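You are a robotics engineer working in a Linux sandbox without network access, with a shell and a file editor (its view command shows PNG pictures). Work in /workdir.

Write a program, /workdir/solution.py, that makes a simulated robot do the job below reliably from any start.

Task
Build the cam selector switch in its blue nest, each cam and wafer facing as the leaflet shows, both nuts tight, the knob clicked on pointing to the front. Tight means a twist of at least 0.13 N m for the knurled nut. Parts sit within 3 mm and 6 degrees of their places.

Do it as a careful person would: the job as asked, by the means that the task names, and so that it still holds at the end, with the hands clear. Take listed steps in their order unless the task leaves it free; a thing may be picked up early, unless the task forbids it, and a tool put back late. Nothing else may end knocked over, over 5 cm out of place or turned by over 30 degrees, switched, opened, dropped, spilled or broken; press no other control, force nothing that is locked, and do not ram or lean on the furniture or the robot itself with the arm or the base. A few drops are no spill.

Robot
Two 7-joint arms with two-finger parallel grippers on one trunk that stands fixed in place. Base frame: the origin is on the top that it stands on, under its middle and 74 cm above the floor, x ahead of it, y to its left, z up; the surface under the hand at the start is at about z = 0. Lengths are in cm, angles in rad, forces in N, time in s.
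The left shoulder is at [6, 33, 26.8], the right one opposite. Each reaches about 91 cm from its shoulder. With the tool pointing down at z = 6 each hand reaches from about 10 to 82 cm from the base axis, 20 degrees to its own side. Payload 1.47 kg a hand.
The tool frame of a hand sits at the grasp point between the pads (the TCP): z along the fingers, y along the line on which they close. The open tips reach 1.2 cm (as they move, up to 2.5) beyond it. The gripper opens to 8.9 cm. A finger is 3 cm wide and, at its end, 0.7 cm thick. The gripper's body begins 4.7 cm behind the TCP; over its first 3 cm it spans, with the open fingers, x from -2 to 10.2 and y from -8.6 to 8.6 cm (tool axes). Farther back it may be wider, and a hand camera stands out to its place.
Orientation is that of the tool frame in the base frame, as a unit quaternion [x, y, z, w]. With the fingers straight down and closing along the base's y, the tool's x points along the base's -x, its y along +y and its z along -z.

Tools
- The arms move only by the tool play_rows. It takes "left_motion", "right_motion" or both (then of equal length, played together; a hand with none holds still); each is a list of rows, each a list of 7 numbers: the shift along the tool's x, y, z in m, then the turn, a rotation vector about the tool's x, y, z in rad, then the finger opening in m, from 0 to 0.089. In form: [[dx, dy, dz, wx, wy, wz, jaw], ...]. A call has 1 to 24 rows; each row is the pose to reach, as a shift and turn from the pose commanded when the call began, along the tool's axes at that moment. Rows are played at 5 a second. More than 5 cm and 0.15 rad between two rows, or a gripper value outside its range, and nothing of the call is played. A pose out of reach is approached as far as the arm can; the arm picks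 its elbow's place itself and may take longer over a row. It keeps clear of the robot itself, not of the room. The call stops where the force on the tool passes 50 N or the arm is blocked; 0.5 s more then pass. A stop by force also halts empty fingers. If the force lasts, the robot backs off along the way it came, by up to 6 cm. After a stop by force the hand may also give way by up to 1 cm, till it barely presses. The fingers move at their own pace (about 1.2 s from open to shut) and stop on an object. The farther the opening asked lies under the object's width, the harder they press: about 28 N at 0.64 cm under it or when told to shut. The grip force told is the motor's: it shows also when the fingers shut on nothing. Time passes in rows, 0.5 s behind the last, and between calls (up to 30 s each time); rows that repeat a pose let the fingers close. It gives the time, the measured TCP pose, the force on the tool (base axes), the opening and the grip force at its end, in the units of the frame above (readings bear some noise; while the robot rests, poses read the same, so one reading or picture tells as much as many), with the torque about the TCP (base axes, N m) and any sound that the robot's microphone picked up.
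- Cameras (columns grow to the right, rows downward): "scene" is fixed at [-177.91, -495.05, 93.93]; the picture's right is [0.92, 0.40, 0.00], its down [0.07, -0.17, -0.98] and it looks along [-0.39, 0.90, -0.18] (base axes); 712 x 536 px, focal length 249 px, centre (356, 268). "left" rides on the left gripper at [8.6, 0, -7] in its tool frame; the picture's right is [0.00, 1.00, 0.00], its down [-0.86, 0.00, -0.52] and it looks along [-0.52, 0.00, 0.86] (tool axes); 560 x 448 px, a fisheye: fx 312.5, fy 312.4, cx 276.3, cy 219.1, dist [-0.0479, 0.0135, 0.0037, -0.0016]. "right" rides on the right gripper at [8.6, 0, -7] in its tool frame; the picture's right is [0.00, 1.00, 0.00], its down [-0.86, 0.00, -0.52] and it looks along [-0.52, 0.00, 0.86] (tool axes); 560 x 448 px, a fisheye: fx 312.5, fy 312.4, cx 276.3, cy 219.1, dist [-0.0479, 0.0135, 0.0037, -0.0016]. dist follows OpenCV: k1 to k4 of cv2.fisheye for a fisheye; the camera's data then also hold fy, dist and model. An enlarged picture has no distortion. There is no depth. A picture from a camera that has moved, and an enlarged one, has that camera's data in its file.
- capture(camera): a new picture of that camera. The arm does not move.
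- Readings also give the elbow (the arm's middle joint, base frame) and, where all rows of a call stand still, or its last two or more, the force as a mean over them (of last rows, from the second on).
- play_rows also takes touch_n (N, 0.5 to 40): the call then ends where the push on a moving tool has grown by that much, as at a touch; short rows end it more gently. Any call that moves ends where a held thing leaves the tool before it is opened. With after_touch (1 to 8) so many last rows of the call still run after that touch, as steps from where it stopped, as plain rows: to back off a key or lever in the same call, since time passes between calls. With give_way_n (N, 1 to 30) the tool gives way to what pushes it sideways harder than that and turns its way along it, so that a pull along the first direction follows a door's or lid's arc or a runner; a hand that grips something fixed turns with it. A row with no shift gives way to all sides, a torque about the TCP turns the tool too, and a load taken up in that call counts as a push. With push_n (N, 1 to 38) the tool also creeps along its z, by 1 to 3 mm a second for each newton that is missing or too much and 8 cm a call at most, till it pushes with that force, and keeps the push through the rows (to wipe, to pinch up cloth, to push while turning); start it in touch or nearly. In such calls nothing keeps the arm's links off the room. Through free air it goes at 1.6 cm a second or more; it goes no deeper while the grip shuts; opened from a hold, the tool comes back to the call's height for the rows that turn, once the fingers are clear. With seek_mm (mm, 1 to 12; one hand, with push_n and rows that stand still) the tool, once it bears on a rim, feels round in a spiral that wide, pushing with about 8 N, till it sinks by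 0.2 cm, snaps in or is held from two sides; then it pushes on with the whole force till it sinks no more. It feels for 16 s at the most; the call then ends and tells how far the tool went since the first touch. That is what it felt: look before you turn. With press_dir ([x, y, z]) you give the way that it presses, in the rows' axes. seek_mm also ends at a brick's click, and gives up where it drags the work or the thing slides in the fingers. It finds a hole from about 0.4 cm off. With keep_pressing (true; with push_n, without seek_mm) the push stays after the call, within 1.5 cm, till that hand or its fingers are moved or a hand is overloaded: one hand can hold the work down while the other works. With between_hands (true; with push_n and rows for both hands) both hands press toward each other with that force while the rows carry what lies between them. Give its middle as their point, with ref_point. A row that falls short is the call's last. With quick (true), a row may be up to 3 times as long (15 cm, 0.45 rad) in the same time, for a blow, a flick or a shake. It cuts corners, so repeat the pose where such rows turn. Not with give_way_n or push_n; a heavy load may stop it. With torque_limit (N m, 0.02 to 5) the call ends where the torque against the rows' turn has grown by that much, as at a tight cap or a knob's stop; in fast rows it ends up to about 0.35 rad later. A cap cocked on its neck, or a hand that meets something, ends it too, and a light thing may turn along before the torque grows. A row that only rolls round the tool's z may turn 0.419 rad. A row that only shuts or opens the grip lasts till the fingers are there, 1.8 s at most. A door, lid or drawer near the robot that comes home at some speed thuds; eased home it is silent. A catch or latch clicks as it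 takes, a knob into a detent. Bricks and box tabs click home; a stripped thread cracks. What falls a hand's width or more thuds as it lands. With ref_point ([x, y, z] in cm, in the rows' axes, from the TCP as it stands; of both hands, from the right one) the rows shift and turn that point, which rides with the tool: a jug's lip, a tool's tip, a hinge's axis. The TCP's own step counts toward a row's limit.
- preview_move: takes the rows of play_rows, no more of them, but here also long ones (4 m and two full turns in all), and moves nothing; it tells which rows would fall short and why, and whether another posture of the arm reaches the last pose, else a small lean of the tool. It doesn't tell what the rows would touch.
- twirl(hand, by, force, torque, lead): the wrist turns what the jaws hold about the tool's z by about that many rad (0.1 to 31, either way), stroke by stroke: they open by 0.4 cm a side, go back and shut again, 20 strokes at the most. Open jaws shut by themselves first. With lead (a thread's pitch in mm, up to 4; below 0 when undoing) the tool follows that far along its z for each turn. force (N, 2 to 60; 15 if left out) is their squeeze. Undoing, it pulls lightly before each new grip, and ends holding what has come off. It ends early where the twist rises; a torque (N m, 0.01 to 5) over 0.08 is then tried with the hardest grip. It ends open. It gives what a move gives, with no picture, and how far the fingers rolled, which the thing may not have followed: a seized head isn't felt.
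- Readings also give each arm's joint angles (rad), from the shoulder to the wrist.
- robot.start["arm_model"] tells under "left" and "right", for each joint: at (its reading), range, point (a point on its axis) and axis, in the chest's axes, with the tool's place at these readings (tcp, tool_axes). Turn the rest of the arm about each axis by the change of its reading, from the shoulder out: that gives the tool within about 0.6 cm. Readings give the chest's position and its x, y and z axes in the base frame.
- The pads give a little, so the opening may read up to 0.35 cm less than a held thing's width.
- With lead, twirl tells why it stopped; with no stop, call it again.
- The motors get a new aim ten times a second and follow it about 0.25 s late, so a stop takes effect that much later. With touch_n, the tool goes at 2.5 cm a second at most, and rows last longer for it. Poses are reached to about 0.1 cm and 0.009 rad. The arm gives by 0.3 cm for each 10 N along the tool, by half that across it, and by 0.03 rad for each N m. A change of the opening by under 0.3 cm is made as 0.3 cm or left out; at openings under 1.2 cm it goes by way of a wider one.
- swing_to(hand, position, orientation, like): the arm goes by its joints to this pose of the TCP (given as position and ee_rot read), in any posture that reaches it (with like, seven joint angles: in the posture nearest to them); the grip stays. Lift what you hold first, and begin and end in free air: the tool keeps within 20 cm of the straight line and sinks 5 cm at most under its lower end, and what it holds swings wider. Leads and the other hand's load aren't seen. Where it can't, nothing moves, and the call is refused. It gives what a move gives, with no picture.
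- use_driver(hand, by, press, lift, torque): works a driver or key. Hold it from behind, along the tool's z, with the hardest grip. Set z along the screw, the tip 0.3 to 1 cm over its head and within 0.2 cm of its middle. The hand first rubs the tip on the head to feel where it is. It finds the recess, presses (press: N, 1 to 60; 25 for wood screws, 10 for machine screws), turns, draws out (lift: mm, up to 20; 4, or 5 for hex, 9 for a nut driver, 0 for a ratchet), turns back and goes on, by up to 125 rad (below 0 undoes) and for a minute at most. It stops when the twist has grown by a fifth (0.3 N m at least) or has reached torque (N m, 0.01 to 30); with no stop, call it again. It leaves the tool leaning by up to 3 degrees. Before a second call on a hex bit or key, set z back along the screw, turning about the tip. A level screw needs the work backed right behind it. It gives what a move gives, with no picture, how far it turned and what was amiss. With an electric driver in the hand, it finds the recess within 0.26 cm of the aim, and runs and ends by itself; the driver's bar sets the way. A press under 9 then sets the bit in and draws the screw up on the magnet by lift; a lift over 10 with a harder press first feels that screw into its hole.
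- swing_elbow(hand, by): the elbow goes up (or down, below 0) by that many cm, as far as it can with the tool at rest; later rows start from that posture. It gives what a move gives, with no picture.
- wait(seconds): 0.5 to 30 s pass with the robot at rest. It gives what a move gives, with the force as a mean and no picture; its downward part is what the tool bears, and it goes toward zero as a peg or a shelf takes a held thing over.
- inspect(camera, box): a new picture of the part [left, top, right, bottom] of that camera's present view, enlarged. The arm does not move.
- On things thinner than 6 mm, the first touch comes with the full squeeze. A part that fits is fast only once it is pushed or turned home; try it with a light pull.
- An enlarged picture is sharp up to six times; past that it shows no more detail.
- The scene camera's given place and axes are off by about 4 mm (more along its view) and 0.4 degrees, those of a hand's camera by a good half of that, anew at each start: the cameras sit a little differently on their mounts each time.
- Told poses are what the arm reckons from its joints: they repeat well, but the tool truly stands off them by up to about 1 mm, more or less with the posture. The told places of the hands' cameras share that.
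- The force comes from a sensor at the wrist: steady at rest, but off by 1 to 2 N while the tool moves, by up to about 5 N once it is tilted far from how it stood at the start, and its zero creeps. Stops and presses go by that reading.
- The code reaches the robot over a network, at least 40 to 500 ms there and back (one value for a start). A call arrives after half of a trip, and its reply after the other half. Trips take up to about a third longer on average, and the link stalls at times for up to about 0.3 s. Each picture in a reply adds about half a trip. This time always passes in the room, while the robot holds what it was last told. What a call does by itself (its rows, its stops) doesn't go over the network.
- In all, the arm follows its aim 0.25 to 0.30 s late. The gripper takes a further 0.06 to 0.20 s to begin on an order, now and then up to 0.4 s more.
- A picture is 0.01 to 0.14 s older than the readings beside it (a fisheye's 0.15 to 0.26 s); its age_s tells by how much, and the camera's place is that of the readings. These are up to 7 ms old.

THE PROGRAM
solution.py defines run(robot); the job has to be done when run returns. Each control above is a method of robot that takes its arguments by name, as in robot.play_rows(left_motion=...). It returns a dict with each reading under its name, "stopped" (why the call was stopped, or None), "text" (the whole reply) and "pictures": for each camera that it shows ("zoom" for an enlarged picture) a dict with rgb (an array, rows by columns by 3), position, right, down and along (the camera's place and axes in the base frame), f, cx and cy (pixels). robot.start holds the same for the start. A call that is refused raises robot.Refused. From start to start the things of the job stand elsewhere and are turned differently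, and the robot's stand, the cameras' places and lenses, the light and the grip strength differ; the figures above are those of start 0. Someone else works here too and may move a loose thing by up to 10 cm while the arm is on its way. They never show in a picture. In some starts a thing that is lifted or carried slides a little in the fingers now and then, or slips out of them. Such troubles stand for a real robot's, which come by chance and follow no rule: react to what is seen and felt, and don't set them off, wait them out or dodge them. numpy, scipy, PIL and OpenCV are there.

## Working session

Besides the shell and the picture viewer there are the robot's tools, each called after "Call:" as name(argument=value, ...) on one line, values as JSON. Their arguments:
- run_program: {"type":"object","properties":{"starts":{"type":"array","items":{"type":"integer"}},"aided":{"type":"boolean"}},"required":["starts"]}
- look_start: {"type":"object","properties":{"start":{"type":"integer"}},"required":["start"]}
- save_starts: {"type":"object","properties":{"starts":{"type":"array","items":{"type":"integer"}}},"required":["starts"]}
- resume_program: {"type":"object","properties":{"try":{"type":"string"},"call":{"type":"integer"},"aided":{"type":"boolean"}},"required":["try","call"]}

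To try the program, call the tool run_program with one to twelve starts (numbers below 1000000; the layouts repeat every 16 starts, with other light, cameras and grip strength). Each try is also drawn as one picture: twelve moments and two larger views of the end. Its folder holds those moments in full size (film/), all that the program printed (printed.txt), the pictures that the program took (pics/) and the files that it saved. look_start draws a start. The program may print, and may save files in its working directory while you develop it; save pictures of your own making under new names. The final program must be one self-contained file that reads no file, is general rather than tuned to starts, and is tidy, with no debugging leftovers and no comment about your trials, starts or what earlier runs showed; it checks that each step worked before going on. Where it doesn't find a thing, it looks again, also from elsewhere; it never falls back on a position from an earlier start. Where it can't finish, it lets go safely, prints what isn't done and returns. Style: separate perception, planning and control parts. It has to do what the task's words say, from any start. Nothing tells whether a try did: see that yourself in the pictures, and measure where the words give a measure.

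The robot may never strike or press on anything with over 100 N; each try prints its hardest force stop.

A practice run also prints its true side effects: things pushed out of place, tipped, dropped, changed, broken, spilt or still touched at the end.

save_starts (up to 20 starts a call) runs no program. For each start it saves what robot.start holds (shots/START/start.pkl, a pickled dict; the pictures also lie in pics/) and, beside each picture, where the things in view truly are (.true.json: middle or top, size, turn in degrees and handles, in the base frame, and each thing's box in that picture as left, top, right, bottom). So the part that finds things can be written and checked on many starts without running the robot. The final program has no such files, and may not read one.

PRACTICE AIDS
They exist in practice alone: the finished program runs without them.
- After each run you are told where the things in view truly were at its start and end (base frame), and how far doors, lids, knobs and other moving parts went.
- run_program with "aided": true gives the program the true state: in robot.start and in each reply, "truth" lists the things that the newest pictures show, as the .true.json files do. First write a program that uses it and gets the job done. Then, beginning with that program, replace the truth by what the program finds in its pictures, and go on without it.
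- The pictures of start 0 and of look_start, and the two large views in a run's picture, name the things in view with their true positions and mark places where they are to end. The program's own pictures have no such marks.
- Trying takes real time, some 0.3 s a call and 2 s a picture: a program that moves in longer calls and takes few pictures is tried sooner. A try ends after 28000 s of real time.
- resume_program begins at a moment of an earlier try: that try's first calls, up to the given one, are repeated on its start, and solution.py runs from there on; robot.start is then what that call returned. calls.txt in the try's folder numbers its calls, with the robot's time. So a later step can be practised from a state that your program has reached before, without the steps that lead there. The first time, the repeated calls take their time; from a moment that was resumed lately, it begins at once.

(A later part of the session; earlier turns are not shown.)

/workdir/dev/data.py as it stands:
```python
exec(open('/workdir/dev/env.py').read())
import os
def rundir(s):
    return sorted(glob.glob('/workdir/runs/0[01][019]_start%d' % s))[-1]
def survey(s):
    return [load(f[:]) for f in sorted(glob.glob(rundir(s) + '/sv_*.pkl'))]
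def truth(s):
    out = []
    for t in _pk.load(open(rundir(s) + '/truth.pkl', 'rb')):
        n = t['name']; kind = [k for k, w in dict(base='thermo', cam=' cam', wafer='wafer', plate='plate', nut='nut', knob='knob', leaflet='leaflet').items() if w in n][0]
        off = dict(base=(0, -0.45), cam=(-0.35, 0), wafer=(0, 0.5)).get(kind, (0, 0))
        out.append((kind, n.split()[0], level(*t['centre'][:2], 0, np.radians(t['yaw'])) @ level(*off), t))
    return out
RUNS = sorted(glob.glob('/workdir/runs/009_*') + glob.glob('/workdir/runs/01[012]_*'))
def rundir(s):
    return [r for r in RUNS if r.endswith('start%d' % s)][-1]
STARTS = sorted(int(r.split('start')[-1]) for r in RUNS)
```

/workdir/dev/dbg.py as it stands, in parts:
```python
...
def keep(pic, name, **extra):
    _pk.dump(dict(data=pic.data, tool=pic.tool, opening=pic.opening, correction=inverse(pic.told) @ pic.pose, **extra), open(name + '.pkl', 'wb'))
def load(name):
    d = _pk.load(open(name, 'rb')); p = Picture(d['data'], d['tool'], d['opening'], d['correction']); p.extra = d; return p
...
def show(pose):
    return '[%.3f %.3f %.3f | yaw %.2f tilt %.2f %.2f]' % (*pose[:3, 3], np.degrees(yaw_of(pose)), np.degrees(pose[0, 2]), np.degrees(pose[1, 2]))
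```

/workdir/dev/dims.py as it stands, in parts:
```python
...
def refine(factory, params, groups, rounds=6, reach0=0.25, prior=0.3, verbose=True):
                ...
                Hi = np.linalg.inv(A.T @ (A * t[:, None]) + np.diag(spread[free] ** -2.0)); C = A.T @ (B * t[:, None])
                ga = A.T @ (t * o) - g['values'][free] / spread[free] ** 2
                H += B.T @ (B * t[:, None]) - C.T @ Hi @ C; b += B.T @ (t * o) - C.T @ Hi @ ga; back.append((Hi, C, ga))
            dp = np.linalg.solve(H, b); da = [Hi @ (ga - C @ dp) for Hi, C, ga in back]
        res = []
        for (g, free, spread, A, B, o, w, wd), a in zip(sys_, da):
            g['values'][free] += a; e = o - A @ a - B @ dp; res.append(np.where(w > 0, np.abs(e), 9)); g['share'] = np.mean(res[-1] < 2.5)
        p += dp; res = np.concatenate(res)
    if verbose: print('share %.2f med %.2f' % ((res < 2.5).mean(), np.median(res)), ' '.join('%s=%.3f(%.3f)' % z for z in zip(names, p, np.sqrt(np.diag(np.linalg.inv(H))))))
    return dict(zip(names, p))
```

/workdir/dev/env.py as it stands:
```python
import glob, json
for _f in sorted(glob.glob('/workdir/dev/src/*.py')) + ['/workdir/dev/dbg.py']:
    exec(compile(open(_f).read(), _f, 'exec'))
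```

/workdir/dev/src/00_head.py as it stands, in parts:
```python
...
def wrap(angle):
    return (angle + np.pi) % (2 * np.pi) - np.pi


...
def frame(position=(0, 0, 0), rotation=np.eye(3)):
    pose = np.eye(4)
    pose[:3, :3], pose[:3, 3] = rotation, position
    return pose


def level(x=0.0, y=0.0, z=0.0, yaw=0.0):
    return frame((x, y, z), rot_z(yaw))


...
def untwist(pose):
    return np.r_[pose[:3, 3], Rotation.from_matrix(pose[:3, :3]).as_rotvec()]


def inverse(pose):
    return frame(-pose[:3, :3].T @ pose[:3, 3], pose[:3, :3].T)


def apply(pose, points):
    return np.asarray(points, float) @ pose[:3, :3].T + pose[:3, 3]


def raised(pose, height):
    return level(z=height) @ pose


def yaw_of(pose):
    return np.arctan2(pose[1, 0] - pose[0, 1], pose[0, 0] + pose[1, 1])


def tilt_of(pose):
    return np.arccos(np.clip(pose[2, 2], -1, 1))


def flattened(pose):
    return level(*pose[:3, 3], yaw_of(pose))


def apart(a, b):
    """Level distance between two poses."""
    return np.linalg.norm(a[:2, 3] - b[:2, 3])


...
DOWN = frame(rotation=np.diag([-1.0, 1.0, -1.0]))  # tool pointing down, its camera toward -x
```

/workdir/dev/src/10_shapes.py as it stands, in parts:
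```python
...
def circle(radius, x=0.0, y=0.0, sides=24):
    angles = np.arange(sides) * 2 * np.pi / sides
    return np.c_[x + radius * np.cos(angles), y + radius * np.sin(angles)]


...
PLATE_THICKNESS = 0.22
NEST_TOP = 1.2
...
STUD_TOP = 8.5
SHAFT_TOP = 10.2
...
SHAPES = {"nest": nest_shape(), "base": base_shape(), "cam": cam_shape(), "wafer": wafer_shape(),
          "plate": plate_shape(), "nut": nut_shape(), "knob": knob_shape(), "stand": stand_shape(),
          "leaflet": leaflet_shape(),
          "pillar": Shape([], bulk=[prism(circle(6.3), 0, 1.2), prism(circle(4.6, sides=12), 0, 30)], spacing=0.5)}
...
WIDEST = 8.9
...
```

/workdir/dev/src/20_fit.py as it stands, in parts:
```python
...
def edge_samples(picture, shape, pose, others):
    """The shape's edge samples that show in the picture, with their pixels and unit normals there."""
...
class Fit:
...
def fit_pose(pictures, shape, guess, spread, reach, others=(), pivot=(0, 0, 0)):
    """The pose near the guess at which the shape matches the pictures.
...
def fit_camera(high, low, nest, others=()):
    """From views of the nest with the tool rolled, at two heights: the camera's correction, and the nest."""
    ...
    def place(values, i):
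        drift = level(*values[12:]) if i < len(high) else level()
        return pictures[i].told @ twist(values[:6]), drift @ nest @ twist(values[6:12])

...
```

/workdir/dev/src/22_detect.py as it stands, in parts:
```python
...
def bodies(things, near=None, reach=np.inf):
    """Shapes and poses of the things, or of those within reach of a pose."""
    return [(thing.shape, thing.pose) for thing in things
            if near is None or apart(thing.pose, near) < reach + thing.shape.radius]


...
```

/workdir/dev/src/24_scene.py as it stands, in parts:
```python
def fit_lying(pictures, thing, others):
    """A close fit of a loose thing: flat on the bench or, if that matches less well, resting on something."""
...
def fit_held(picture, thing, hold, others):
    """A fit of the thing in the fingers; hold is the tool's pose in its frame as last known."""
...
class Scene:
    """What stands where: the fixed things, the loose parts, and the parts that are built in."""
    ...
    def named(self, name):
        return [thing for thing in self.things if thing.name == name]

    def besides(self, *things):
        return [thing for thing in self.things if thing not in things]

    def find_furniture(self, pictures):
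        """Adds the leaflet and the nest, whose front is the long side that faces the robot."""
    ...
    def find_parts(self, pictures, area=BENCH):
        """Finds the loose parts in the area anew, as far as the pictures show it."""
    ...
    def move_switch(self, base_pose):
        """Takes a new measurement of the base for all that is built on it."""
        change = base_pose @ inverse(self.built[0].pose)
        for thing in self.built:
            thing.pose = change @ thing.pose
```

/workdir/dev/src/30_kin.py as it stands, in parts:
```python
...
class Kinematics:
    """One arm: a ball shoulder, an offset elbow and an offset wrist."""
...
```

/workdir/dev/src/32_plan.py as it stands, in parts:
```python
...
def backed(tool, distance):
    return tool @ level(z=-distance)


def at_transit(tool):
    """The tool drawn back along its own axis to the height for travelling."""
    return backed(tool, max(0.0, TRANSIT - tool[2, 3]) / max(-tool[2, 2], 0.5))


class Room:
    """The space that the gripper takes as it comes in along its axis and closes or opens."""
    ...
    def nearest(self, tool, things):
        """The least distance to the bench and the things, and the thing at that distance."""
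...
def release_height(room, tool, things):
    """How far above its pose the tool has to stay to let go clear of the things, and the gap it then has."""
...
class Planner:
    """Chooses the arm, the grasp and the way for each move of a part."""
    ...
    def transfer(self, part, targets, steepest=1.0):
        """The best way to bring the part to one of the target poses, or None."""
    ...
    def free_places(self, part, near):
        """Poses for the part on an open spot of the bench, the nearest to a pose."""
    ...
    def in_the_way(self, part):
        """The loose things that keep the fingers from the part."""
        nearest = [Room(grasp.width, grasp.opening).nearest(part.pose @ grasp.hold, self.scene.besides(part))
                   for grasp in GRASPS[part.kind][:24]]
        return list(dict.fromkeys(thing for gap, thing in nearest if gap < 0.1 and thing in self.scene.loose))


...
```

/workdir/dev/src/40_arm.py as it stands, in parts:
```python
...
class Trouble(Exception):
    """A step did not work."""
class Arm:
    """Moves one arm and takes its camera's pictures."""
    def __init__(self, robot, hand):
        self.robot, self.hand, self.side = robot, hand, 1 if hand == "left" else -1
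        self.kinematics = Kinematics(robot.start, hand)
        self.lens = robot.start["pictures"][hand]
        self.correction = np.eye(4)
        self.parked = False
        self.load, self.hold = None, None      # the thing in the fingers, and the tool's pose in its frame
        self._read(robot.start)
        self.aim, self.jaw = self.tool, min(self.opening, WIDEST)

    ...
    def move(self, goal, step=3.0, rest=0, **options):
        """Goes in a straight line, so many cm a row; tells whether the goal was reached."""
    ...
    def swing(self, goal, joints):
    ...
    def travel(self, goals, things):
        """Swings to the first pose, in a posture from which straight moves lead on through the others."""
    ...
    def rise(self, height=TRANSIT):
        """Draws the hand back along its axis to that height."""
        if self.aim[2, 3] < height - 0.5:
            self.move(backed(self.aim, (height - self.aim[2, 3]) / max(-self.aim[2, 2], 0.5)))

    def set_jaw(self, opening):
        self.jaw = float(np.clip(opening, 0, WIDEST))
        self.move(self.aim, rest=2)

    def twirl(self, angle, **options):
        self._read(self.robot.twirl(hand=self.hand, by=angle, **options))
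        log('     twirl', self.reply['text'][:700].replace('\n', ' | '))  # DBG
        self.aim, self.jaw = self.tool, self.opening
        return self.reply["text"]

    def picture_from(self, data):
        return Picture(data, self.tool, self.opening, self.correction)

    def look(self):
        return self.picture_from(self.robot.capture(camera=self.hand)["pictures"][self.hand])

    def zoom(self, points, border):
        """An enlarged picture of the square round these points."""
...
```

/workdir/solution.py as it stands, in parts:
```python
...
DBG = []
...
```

```bash
cd /workdir; cat > dev/src/50_job.py <<'E'
class Job:
    """Surveys the bench and carries out the leaflet's steps."""

    STATIONS = [(38, 47, np.pi), (24, 47, np.pi - 0.5), (24, 10, np.pi), (38, 16, 0.1)]

    def __init__(self, robot):
        self.arms = {hand: Arm(robot, hand) for hand in ("left", "right")}
        self.scene = Scene([arm.kinematics.shoulder for arm in self.arms.values()])
        self.planner = Planner(self.scene, list(self.arms.values()))

    # ---- moving about and looking

    def go(self, arm, goals):
        """Travels to the first of the poses, with the other arm out of the way."""
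        for other in self.arms.values():
            if other is not arm:
                self.park(other)
        arm.rise()
        return arm.travel(goals, self.scene.things)

    def park(self, arm):
        if not arm.parked:
            arm.rise()
            arm.parked = arm.travel([arm.rest_pose], self.scene.things)

    def survey(self, shift=0.0):
        """Pictures of the whole bench, by arm."""
        pictures = {arm: [] for arm in self.arms.values()}
        for arm in sorted(pictures, key=lambda arm: arm.parked):
            arm.set_jaw(WIDEST)
            for x, y, yaw in self.STATIONS:
                if self.go(arm, [level(x - abs(shift), (y + shift) * arm.side, 31, yaw * arm.side) @ DOWN]):
                    arm.move(arm.aim)
                    pictures[arm].append(arm.look())
        return pictures

    def calibrate(self, arm):
        """Finds how the camera sits on its mount, by rolling the hand over the nest."""
        nest = self.scene.named("nest")[0]
        outward = nest.pose[:2, 3] - arm.kinematics.shoulder[:2]
        high = level(*nest.pose[:2, 3], TRANSIT - 1, np.arctan2(outward[1], outward[0]) + np.pi) @ DOWN
        if not self.go(arm, [high, raised(high, -11)]):
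            return False
        views = []
        for sink, rolls in ((0, (0, -1.6, 1.6)), (11, (1.6, -1.6))):
            arm.move(raised(arm.aim, -sink))
            views.append([])
            for roll in rolls:
                if abs(roll - arm.joints[6]) > 0.3:
                    turn = (roll - arm.joints[6]) * arm.kinematics.senses[6]
                    arm.swing(arm.aim @ level(yaw=turn), np.r_[arm.joints[:6], roll])
                arm.move(arm.aim)
                views[-1].append(arm.zoom(apply(nest.pose, nest.shape.corners), 0.8))
        correction, fit = fit_camera(*views, nest.pose)
        log('calibrated', arm.hand, untwist(correction), show(fit.pose), fit.share)  # DBG
        if fit.share > 0.7:
            arm.correction, nest.pose = correction, fit.pose
        return fit.share > 0.7

    def prepare(self):
        pictures = {arm: [arm.picture_from(arm.lens)] for arm in self.arms.values()}
        for arm in self.arms.values():
            arm.rise(30)
        for shift in (0, 5, -5):
            for arm, new in self.survey(shift).items():
                pictures[arm] += new
            if self.scene.find_furniture(sum(pictures.values(), [])):
                break
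        else:
            raise Trouble("the nest or the leaflet was not found")
        for arm in sorted(pictures, key=lambda arm: arm.parked):
            if not (self.calibrate(arm) or self.calibrate(arm)):
                raise Trouble(f"the {arm.hand} camera could not be calibrated")
            for picture in pictures[arm]:
                picture.pose = picture.told @ arm.correction
        self.scene.find_parts(sum(pictures.values(), []))

    def look_around(self, arm, place):
        """Finds the parts near a place anew, from two sides."""
        x, y = place[:2, 3]
        arm.rise()
        arm.set_jaw(WIDEST)
        pictures = [arm.look()]
        outward = np.arctan2(*(place[:2, 3] - arm.kinematics.shoulder[:2])[::-1])
        for turn in (1.0, -1.0):
            if self.go(arm, [level(x, y, TRANSIT + 4, outward + np.pi + turn) @ DOWN]):
                arm.move(arm.aim)
                pictures.append(arm.look())
        self.scene.find_parts(pictures, (x - 18, x + 18, y - 18, y + 18))

    def loose_parts(self, name):
        """The loose parts of that name; if none is known, the bench is searched again."""
        for shift in (0, 5, -5):
            parts = [thing for thing in self.scene.loose if thing.name == name]
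            if parts:
                return parts
            self.scene.find_parts(sum(self.survey(shift).values(), []))
        raise Trouble(f"no {name} was found")

    # ---- picking up and putting down

    def pick(self, plan):
        arm, part, grasp = self.arms[plan.hand], plan.part, plan.grasp
        log('PICK', part.name, plan.hand, show(part.pose), 'hold', show(grasp.hold @ DOWN), 'cost %.1f' % plan.cost)  # DBG
        tool, others = part.pose @ grasp.hold, self.scene.besides(part)
        if not self.go(arm, [at_transit(tool), tool]):
            self.planner.failed.append((arm.hand, tool))
            raise Trouble(f"the {arm.hand} arm did not get to the {part.name}")
        arm.jaw = grasp.opening
        arm.move(backed(tool, 3.5), rest=2)
        picture = arm.zoom(apply(part.pose, part.shape.corners), 1.0)
        fit = fit_lying([picture], part, bodies(others, part.pose, 12))
        log('  lying', show(fit.pose), 'share %.2f' % fit.share); snap('pick', picture, [(part.shape, fit.pose)])  # DBG
        if fit.share < 0.65:
            self.scene.loose.remove(part)
            self.look_around(arm, part.pose)
            raise Trouble(f"the {part.name} is no longer where it was")
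        turned, part.pose = abs(wrap(yaw_of(fit.pose) - yaw_of(part.pose))), fit.pose
        tool = part.pose @ grasp.hold
        if turned > 0.4 or Room(grasp.width, grasp.opening).nearest(tool, others)[0] < 0:
            raise Trouble(f"the {part.name} needs another grasp")
        arm.move(backed(tool, 2.5))
        if not arm.move(tool, step=0.3, touch_n=5):
            self.look_around(arm, part.pose)
            raise Trouble(f"the fingers met something beside the {part.name}")
        arm.set_jaw(0)
        if abs(arm.opening + 0.15 - grasp.width) > 0.35:
            arm.set_jaw(grasp.opening)
            self.look_around(arm, part.pose)
            raise Trouble(f"the fingers missed the {part.name}")
        arm.load, arm.hold, arm.grasp = part, inverse(part.pose) @ arm.tool, grasp
        arm.hold[:3, 3] -= arm.hold[:3, 1] * (arm.hold[:3, 1] @ (arm.hold[:3, 3] - grasp.hold[:3, 3]))
        self.scene.loose.remove(part)
        arm.move(raised(arm.aim, 1.5), step=0.5)
        self.check_load(arm)
        arm.rise()
        self.check_load(arm)
        return arm

    def check_load(self, arm):
        if arm.opening < arm.grasp.width - 0.5 or arm.opening < 0.2:
            part, arm.load = arm.load, None
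            print('DBG slipped', part.name, show(arm.tool), arm.reply['stopped'])
            self.look_around(arm, arm.tool)
            raise Trouble(f"the {part.name} slipped out of the fingers")

    def measure_load(self, arm, picture):
        fit = fit_held(picture, arm.load, arm.hold, bodies(self.scene.built))
        log('  held', 'share %.2f' % fit.share, 'change', untwist(arm.hold @ inverse(picture.tool) @ fit.pose), 'dev', fit.deviations)  # DBG
        if fit.share < 0.6:
            snap('heldbad', picture, [(arm.load.shape, fit.pose)])  # DBG
            raise Trouble(f"the {arm.load.name} is not seen in the fingers")
        arm.hold = inverse(fit.pose) @ picture.tool
        return fit.pose

    def let_go(self, arm):
        part, arm.load = arm.load, None
        part.pose = arm.tool @ inverse(arm.hold)
        arm.set_jaw(arm.grasp.release)
        return part

    def put_down(self, arm, target):
        """Sets the held part on the bench."""
        tool = target @ arm.hold
        arrived = self.go(arm, [at_transit(tool), tool])
        self.check_load(arm)
        if not arrived:
            return False
        arm.move(raised(tool, 3), rest=2)
        self.check_load(arm)
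        try:
            self.measure_load(arm, arm.zoom(apply(arm.tool @ inverse(arm.hold), arm.load.shape.corners), 1.0))
        except Trouble:
            pass
        arm.move(raised(target @ arm.hold, -0.1), step=0.2, touch_n=3)
        self.scene.loose.append(self.let_go(arm))
        arm.rise()
        return True

    def make_reachable(self, part):
        """Moves the part, or a thing in its way, to an open spot."""
        for thing in [part] + self.planner.in_the_way(part):
            plan = self.planner.transfer(thing, self.planner.free_places(thing, thing.pose))
            if plan:
                self.put_down(self.pick(plan), plan.target)
                return
        raise Trouble(f"the {part.name} is out of reach")

    # ---- building

    def line_up(self, arm, anchor, seat, height):
        """Holds the part at that height over its seat and measures both; returns the seat's pose."""
        part = arm.load
        over = raised(anchor.pose @ seat, height) @ arm.hold
        arrived = self.go(arm, [raised(over, max(2.0, TRANSIT - over[2, 3])), over, raised(over, 1 - height)])
        self.check_load(arm)
        if not arrived:
            raise Trouble(f"the {arm.hand} arm did not get to the nest")
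        for _ in range(3):
            arm.move(over, rest=2)
            self.check_load(arm)
            wanted = apply(anchor.pose, anchor.shape.corners[anchor.shape.corners[:, 2] > anchor.shape.high[2] - 3])
            picture = arm.zoom(np.r_[wanted, apply(arm.tool @ inverse(arm.hold), part.shape.corners)], 0.6)
            held = self.measure_load(arm, picture)
            others = bodies(self.scene.built[1:]) + [(part.shape, held)]
            fit = fit_pose([picture], anchor.shape, anchor.pose, (0.15, 0.15, 0.08, 0.005, 0.005, 0.02), 0.4, others,
                           (0, 0, anchor.shape.high[2]))
            log('  anchor', show(fit.pose), 'share %.2f' % fit.share, 'dev', fit.deviations); snap('over', picture, [(part.shape, held), (anchor.shape, fit.pose)], others)  # DBG
            if fit.share > 0.6:
                if self.scene.built:
                    self.scene.move_switch(fit.pose)
                anchor.pose = fit.pose
            last, over = over, raised(anchor.pose @ seat, height) @ arm.hold
            change = untwist(inverse(last) @ over)
            if fit.share > 0.6 and np.linalg.norm(change[:3]) < 0.5 and np.linalg.norm(change[3:]) < 0.06:
                return anchor.pose @ seat
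        raise Trouble(f"the {part.name} could not be lined up")

    def slide_on(self, arm, target, first, last):
        """Lowers the part to its seat; it may catch between the heights first and last above that."""
        goal, axis = target @ arm.hold, target[:3, 2]

        def above(height):
            return frame(axis * height) @ goal

        lift = release_height(Room(arm.grasp.width, arm.grasp.release), goal, self.scene.things)[0]
        log('  lift', lift)  # DBG
        if lift is None:
            raise Trouble(f"there is no room to let go of the {arm.load.name}")
        arm.move(above(first + 0.5), step=1.0)
        if arm.move(above(max(last - 0.6, lift)), step=0.1, touch_n=4):
            arm.move(above(lift), step=0.3, touch_n=7)
        left = (arm.tool[:3, 3] - goal[:3, 3]) @ axis
        log('  left %.2f' % left, 'side', (arm.tool[:3, 3] - above(left)[:3, 3]))  # DBG
        self.check_load(arm)
        return left < lift + 0.25

    def screw_on(self, arm, target):
        goal = target @ arm.hold
        entry = STUD_TOP - PLATE_SEAT - PLATE_THICKNESS
        arm.move(raised(goal, entry + 0.5), step=1.0)
        arm.move(raised(goal, 0.2), step=0.08, touch_n=3)
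        log('  nut left %.2f' % (arm.tool[2, 3] - goal[2, 3]))  # DBG
        snap('nut', arm.zoom(apply(target, arm.load.shape.corners), 3), [])  # DBG
        for _ in range(5):
            text = arm.twirl(31, lead=0.8, torque=0.2)
            log('  nut left %.2f' % (arm.tool[2, 3] - goal[2, 3]), show(arm.tool))  # DBG
            if arm.tool[2, 3] - goal[2, 3] < 0.15 or 'tight' in text:
                break
        snap('nut', arm.zoom(apply(target, arm.load.shape.corners), 3), [])  # DBG
        return True

    def press_on(self, arm, target):
        goal = target @ arm.hold
        entry = SHAFT_TOP - PLATE_SEAT - 1.42
        arm.move(raised(goal, entry + 0.5), step=1.0)
        arm.move(raised(goal, -0.5), step=0.1, touch_n=5)
        log('  knob left %.2f' % (arm.tool[2, 3] - goal[2, 3]))  # DBG
        for force in (15, 25, 36):
            arm.move(arm.aim, rest=12, push_n=force)
            log('  knob left %.2f' % (arm.tool[2, 3] - goal[2, 3]), arm.reply['text'])  # DBG
        return True

    def check_seat(self, arm, part, target):
        """Whether the part that was just let go sits where it belongs."""
        arm.move(raised(arm.aim, max(4.0, NEST_TOP + SHAFT_TOP + 3.5 - arm.aim[2, 3])))
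        arm.jaw = WIDEST
        arm.move(arm.aim, rest=2)
        picture = arm.zoom(apply(target, part.shape.corners), 1.0)
        turn = 0.06 * (part.kind != "nut")
        fit = fit_pose([picture], part.shape, target, (0.1, 0.1, 0.3, 0.01, 0.01, turn), 0.5, bodies(self.scene.built))
        off = untwist(inverse(target) @ fit.pose)
        log('  seated', 'share %.2f' % fit.share, off); snap('seat', picture, [(part.shape, fit.pose)], bodies(self.scene.built))  # DBG
        part.pose = flattened(fit.pose) if part.kind == "base" else target
        return fit.share > 0.6 and np.linalg.norm(off[:3]) < 0.3 and abs(off[5]) < 0.1

    def build_in(self, step):
        """One try at a step; tells whether it is done."""
        anchor = self.scene.built[0] if self.scene.built else self.scene.named("nest")[0]
        targets = [anchor.pose @ step.seat @ level(yaw=2 * np.pi * k / step.turns) for k in range(step.turns)]
        parts = sorted(self.loose_parts(step.name), key=lambda part: apart(part.pose, anchor.pose))
        plan = next(filter(None, (self.planner.transfer(part, targets, steepest=0.25) for part in parts)), None)
        if plan is None:
            self.make_reachable(parts[0])
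            return False
        seat, kind = inverse(anchor.pose) @ plan.target, plan.part.kind
        first, last = {"base": (2.4, 2.4), "wafer": (STUD_TOP, STUD_TOP), "plate": (SHAFT_TOP, STUD_TOP),
                       "nut": (STUD_TOP, STUD_TOP)}.get(kind, (SHAFT_TOP, SHAFT_TOP)) - seat[2, 3]
        arm = self.pick(plan)
        target = self.line_up(arm, anchor, seat, (SHAFT_TOP - seat[2, 3] if kind == "wafer" else first) + 1.5)
        if kind == "nut":
            seated = self.screw_on(arm, target)
        elif kind == "knob":
            seated = self.press_on(arm, target)
        else:
            seated = self.slide_on(arm, target, first, last)
        if not seated:
            raise Trouble(f"the {step.name} did not go on")
        part = self.let_go(arm)
        seated = self.check_seat(arm, part, target)
        self.scene.built.append(part)
        print('DBG', step.name, 'seated' if seated else 'NOT SEATED', '%.0f s' % arm.reply['clock'])
        return True

    def recover(self):
        """Frees the hands after a step went wrong."""
        for arm in self.arms.values():
            if arm.load:
                arm.move(raised(arm.aim, max(0.0, TRANSIT - arm.aim[2, 3])), step=1.0)
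                near = arm.tool @ inverse(arm.hold)
                any(self.put_down(arm, place) for place in self.planner.free_places(arm.load, near))

    def run(self):
        self.prepare()
        for step in STEPS:
            for _ in range(5):
                try:
                    if self.build_in(step):
                        break
                except Trouble as trouble:
                    print(f"Trying again: {trouble}.")
                    log(f"TROUBLE {trouble}")  # DBG
                    self.recover()
            else:
                raise Trouble(f"the {step.name} is not built in")
        for arm in self.arms.values():
            self.park(arm)


def run(robot):
    try:
        Job(robot).run()
    except Trouble as trouble:
        print(f"Not finished: {trouble}.")
E
python3 - <<'E'
p='/workdir/dev/src/40_arm.py'
s=open(p).read()
s=s.replace('''        self.load, self.hold = None, None      # the thing in the fingers, and the tool's pose in its frame
''','''        self.load = self.grasp = None      # the thing in the fingers, and how it was taken
        self.hold = None                   # the tool's pose in that thing's frame, as last measured
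''')
open(p,'w').write(s)
E
cat >> dev/dbg.py <<'E'
import os as _os
_LOG = open('log.txt', 'w') if not _os.path.exists('/workdir/dev/env.py') or _os.getcwd() != '/workdir' else None
def log(*a):
    if _LOG: print(*a, file=_LOG, flush=True)
_SNAPS = [0]
def snap(name, pic, items, others=()):
    _SNAPS[0] += 1; name = 's%03d_%s' % (_SNAPS[0], name); log('     snap', name)
    oth = [o for o in others if not any(o[1] is i[1] for i in items)]
    im = cv2.resize(pic.data['rgb'][:, :, ::-1].copy(), None, fx=1, fy=1)
    for k, (shape, pose) in enumerate(items):
        pts, px, n = edge_samples(pic, shape, pose, [o for o in others if o[1] is not pose])
        for u in px: cv2.circle(im, tuple((u * 16).round().astype(int)), 14, [(255, 0, 255), (0, 255, 255), (255, 255, 0)][k % 3], -1, cv2.LINE_AA, 4)
    cv2.imwrite(name + '.jpg', im, [cv2.IMWRITE_JPEG_QUALITY, 92])
    nm = {id(v): k for k, v in SHAPES.items()}
    keep(pic, name, items=[(nm[id(s)], p) for s, p in items], others=[(nm[id(s)], p) for s, p in others])
E
cat > /tmp/t.py <<'E'
exec(open('/workdir/dev/data.py').read())
import time
start=_pk.load(open('/workdir/shots/0/start.pkl','rb'))
class A: pass
arms=[]
for h in ('left','right'):
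    a=A(); a.hand=h; a.kinematics=Kinematics(start,h); a.joints=np.array(start[h+'_joint angles']); a.parked=False; arms.append(a)
import sys
for s in map(int,sys.argv[1:]):
    pics=survey(s); sc=Scene([a.kinematics.shoulder for a in arms]); sc.find_furniture(pics); sc.find_parts(pics)
    for t in sc.loose:
        if tilt_of(t.pose)<0.12: t.pose=level(*t.pose[:2,3],0,yaw_of(t.pose))
    P=Planner(sc,arms); print('start',s)
    for step in STEPS:
        anchor=sc.built[0] if sc.built else sc.named('nest')[0]
        targets=[anchor.pose@step.seat@level(yaw=2*np.pi*k/step.turns) for k in range(step.turns)]
        part=sorted([t for t in sc.loose if t.name==step.name], key=lambda p: apart(p.pose,anchor.pose))[0]
        t=time.time(); plan=P.transfer(part,targets,0.25); tag=''
        if plan is None:
            plan=P.transfer(part,P.free_places(part,part.pose)); tag='RELOCATE'
        if plan:
            g=plan.grasp; lift=release_height(Room(g.width,g.release),plan.target@g.hold,sc.besides(part))
            print('  %-10s %s %s cost %.1f lean %.1f gcost %.1f yaw %.0f lift %.1f gap %.2f  %.1fs'%(step.name,tag,plan.hand,plan.cost,g.lean,g.cost,np.degrees(yaw_of(g.hold@DOWN)),*lift,time.time()-t))
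        else: print('  ',step.name,'NO PLAN',[t.name for t in P.in_the_way(part)])
        sc.loose.remove(part); part.pose=targets[0]; sc.built.append(part)
E
ls shots | head -3; python3 /tmp/t.py 0 6 9
```

```text
0
1
10
start 0
  base        left cost 1.8 lean 0.0 gcost 0.4 yaw 180 lift 0.0 gap 6.37  0.0s
  red cam     left cost 4.8 lean 0.0 gcost 1.6 yaw -30 lift 0.0 gap 0.23  2.6s
  wafer       left cost 5.9 lean 0.0 gcost 0.4 yaw 180 lift 0.3 gap 0.12  0.8s
  yellow cam  right cost 3.2 lean 0.0 gcost 1.6 yaw -7 lift 0.0 gap 0.40  0.2s
  wafer       right cost 5.2 lean -0.1 gcost 3.9 yaw 0 lift 0.0 gap 0.40  0.3s
  blue cam    left cost 12.4 lean 0.2 gcost 10.4 yaw -90 lift 0.0 gap 0.40  3.8s
  wafer       left cost 6.8 lean 0.0 gcost 1.5 yaw 180 lift 0.0 gap 0.40  0.7s
  green cam   left cost 3.3 lean 0.0 gcost 1.6 yaw -7 lift 0.0 gap 0.40  0.4s
  wafer       left cost 2.7 lean 0.0 gcost 1.5 yaw 0 lift 0.0 gap 0.40  0.1s
  plate       left cost 4.7 lean 0.0 gcost 1.4 yaw 0 lift 0.0 gap 0.20  0.1s
  nut         left cost 2.4 lean 0.0 gcost 0.8 yaw 0 lift 0.0 gap 0.35  0.2s
  nut         left cost 2.8 lean 0.0 gcost 0.8 yaw 60 lift 0.0 gap 0.35  0.6s
  knob        right cost 5.0 lean 0.0 gcost 0.4 yaw 90 lift 0.0 gap 0.72  1.9s
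start 6
  base        right cost 1.5 lean 0.0 gcost 0.4 yaw 0 lift 0.0 gap 6.37  0.0s
  red cam    RELOCATE left cost 17.2 lean 0.5 gcost 11.9 yaw -22 lift 0.0 gap 0.45  0.6s
  wafer       right cost 6.6 lean 0.0 gcost 0.4 yaw 0 lift 0.3 gap 0.12  1.2s
  yellow cam  right cost 4.7 lean 0.0 gcost 1.6 yaw 23 lift 0.0 gap 0.40  1.1s
  wafer       right cost 7.7 lean -0.2 gcost 6.2 yaw 0 lift 0.0 gap 0.40  0.3s
  blue cam    right cost 12.6 lean 0.2 gcost 4.8 yaw -173 lift 0.0 gap 0.20  6.8s
  wafer       right cost 3.2 lean 0.0 gcost 1.5 yaw 0 lift 0.0 gap 0.40  0.1s
  green cam   left cost 19.4 lean -0.1 gcost 11.2 yaw 90 lift 0.9 gap 0.19  6.2s
  wafer       left cost 2.6 lean 0.0 gcost 1.5 yaw 180 lift 0.0 gap 0.40  0.1s
  plate       left cost 9.0 lean 0.1 gcost 5.4 yaw 0 lift 0.0 gap 0.20  0.7s
  nut         left cost 2.3 lean 0.0 gcost 0.8 yaw 60 lift 0.0 gap 0.35  0.3s
  nut         left cost 2.8 lean 0.0 gcost 0.8 yaw 0 lift 0.0 gap 0.35  0.2s
  knob        right cost 5.4 lean 0.0 gcost 0.4 yaw 90 lift 0.0 gap 0.72  1.9s
start 9
  base        left cost 1.7 lean 0.0 gcost 0.4 yaw 0 lift 0.0 gap 6.37  0.0s
  red cam     left cost 11.9 lean 0.1 gcost 8.0 yaw -90 lift 0.0 gap 0.38  9.4s
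  wafer       right cost 8.0 lean -0.2 gcost 4.6 yaw 0 lift 0.0 gap 0.24  0.8s
  yellow cam  right cost 6.5 lean 0.0 gcost 1.6 yaw -158 lift 0.0 gap 0.40  3.4s
  wafer       left cost 2.7 lean 0.0 gcost 1.5 yaw 0 lift 0.0 gap 0.40  0.0s
  blue cam    left cost 2.9 lean 0.0 gcost 1.6 yaw 150 lift 0.0 gap 0.40  0.5s
  wafer       right cost 8.2 lean -0.2 gcost 6.2 yaw 0 lift 0.0 gap 0.40  1.1s
  green cam   left cost 3.5 lean 0.0 gcost 1.6 yaw -7 lift 0.0 gap 0.40  0.3s
  wafer       left cost 3.0 lean 0.0 gcost 1.5 yaw 0 lift 0.0 gap 0.40  0.1s
  plate       right cost 4.6 lean 0.0 gcost 3.0 yaw 0 lift 0.0 gap 0.40  0.4s
  nut         left cost 2.3 lean 0.0 gcost 0.8 yaw 60 lift 0.0 gap 0.35  0.4s
  nut         left cost 2.9 lean 0.0 gcost 0.8 yaw 180 lift 0.0 gap 0.35  1.7s
  knob        right cost 1.3 lean 0.0 gcost 0.4 yaw 90 lift 0.0 gap 0.72  0.0s
```

```bash
cd /workdir; cat > dev/build.sh <<'E'
#!/bin/bash
# usage: build.sh [extra dev files] | build.sh final
cd /workdir
if [ "$1" = final ]; then cat dev/src/*.py | grep -v DBG > solution.py
else cat dev/src/*.py dev/dbg.py "$@" > solution.py; fi
python3 -m py_compile solution.py && wc -l solution.py
E
dev/build.sh
```

```text
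1609 solution.py
```

Call:
run_program(starts=[0,8])

```text
start 0: the program ran to its end; ended at 249 s after 192 calls; force stops 0; side effects: none; picture: runs/014_start0/film.png
truly, at the start (base frame, cm): oven thermostat middle [14.8, -2.4, 5.1], turned -31.0 degrees; red switch cam middle [31.9, -17.7, 0.5], turned 26.0 degrees; contact wafer middle [15.1, 20.1, 0.5], turned -85.0 degrees; yellow switch cam middle [35.0, -32.6, 0.5], turned -46.0 degrees; contact wafer middle [41.6, 20.5, 0.5], turned -60.0 degrees; blue switch cam middle [19.3, -32.1, 0.5], turned -85.0 degrees; contact wafer middle [25.4, 42.2, 0.5], turned -139.0 degrees; green switch cam middle [30.4, -26.4, 0.5], turned -168.0 degrees; contact wafer middle [44.8, 40.4, 0.5], turned -109.0 degrees; selector front plate middle [29.9, 13.3, 0.7], turned 180.0 degrees; knurled nut middle [21.5, -13.0, 0.6], turned -128.0 degrees; knurled nut middle [44.2, -19.5, 0.6], turned -96.0 degrees; selector knob middle [25.1, -43.4, 1.0], turned 48.0 degrees; selector switch leaflet middle [60.2, -8.8, 13.3], turned -90.0 degrees
truly, at the end (base frame, cm): oven thermostat middle [30.7, -3.0, 6.3], turned -90.0 degrees; red switch cam middle [30.2, -2.9, 4.6], turned -180.0 degrees; contact wafer middle [15.1, 20.1, 0.5], turned -85.0 degrees; yellow switch cam middle [30.5, -2.6, 5.7], turned 90.0 degrees; contact wafer middle [30.1, -2.9, 4.6], turned -90.0 degrees; blue switch cam middle [19.3, -32.1, 0.5], turned -85.0 degrees; contact wafer middle [25.4, 42.2, 0.5], turned -139.0 degrees; green switch cam middle [30.4, -26.4, 0.5], turned -168.0 degrees; contact wafer middle [44.8, 40.4, 0.5], turned -109.0 degrees; selector front plate middle [29.9, 13.3, 0.7], turned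 180.0 degrees; knurled nut middle [21.5, -13.0, 0.6], turned -128.0 degrees; knurled nut middle [44.2, -19.5, 0.6], turned -96.0 degrees; selector knob middle [25.1, -43.4, 1.0], turned 48.0 degrees; selector switch leaflet middle [60.2, -8.8, 13.3], turned -90.0 degrees
DBG base seated 133 s
DBG red cam seated 170 s
DBG wafer seated 201 s
DBG yellow cam seated 238 s
Trying again: the right arm did not get to the wafer.
Trying again: the right arm did not get to the wafer.
Trying again: the right arm did not get to the wafer.
Trying again: the right arm did not get to the wafer.
Trying again: the right arm did not get to the wafer.
Not finished: the wafer is not built in.

start 8: the program ran to its end; ended at 115 s after 108 calls; force stops 0; side effects: none; picture: runs/014_start8/film.png
truly, at the start (base frame, cm): oven thermostat middle [10.0, -17.9, 5.1], turned 17.0 degrees; red switch cam middle [16.8, -39.0, 0.5], turned -55.0 degrees; contact wafer middle [13.8, 4.6, 0.5], turned -73.0 degrees; yellow switch cam middle [32.9, -40.9, 0.5], turned -22.0 degrees; contact wafer middle [28.5, 6.1, 0.5], turned -130.0 degrees; blue switch cam middle [22.2, -49.8, 0.5], turned -123.0 degrees; contact wafer middle [15.9, 15.2, 0.5], turned 163.0 degrees; green switch cam middle [35.0, -46.0, 0.5], turned 97.0 degrees; contact wafer middle [34.9, 19.9, 0.5], turned -119.0 degrees; selector front plate middle [38.1, -54.3, 0.7], turned -42.0 degrees; knurled nut middle [25.2, -29.0, 0.6], turned -153.0 degrees; knurled nut middle [33.3, -35.7, 0.6], turned -118.0 degrees; selector knob middle [25.4, -56.4, 1.0], turned -107.0 degrees; selector switch leaflet middle [51.8, -12.8, 13.3], turned -104.0 degrees
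truly, at the end (base frame, cm): oven thermostat middle [10.0, -17.9, 5.1], turned 17.0 degrees; red switch cam middle [16.8, -39.0, 0.5], turned -55.0 degrees; contact wafer middle [13.8, 4.6, 0.5], turned -73.0 degrees; yellow switch cam middle [32.9, -40.9, 0.5], turned -22.0 degrees; contact wafer middle [28.5, 6.1, 0.5], turned -130.0 degrees; blue switch cam middle [22.2, -49.8, 0.5], turned -123.0 degrees; contact wafer middle [15.9, 15.2, 0.5], turned 163.0 degrees; green switch cam middle [35.0, -46.0, 0.5], turned 97.0 degrees; contact wafer middle [34.9, 19.9, 0.5], turned -119.0 degrees; selector front plate middle [38.1, -54.3, 0.7], turned -42.0 degrees; knurled nut middle [25.2, -29.0, 0.6], turned -153.0 degrees; knurled nut middle [33.3, -35.7, 0.6], turned -118.0 degrees; selector knob middle [25.4, -56.4, 1.0], turned -107.0 degrees; selector switch leaflet middle [51.8, -12.8, 13.3], turned -104.0 degrees
Trying again: the left arm did not get to the base.
Trying again: the left arm did not get to the base.
Trying again: the left arm did not get to the base.
Trying again: the left arm did not get to the base.
Trying again: the left arm did not get to the base.
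Not finished: the base is not built in.
```

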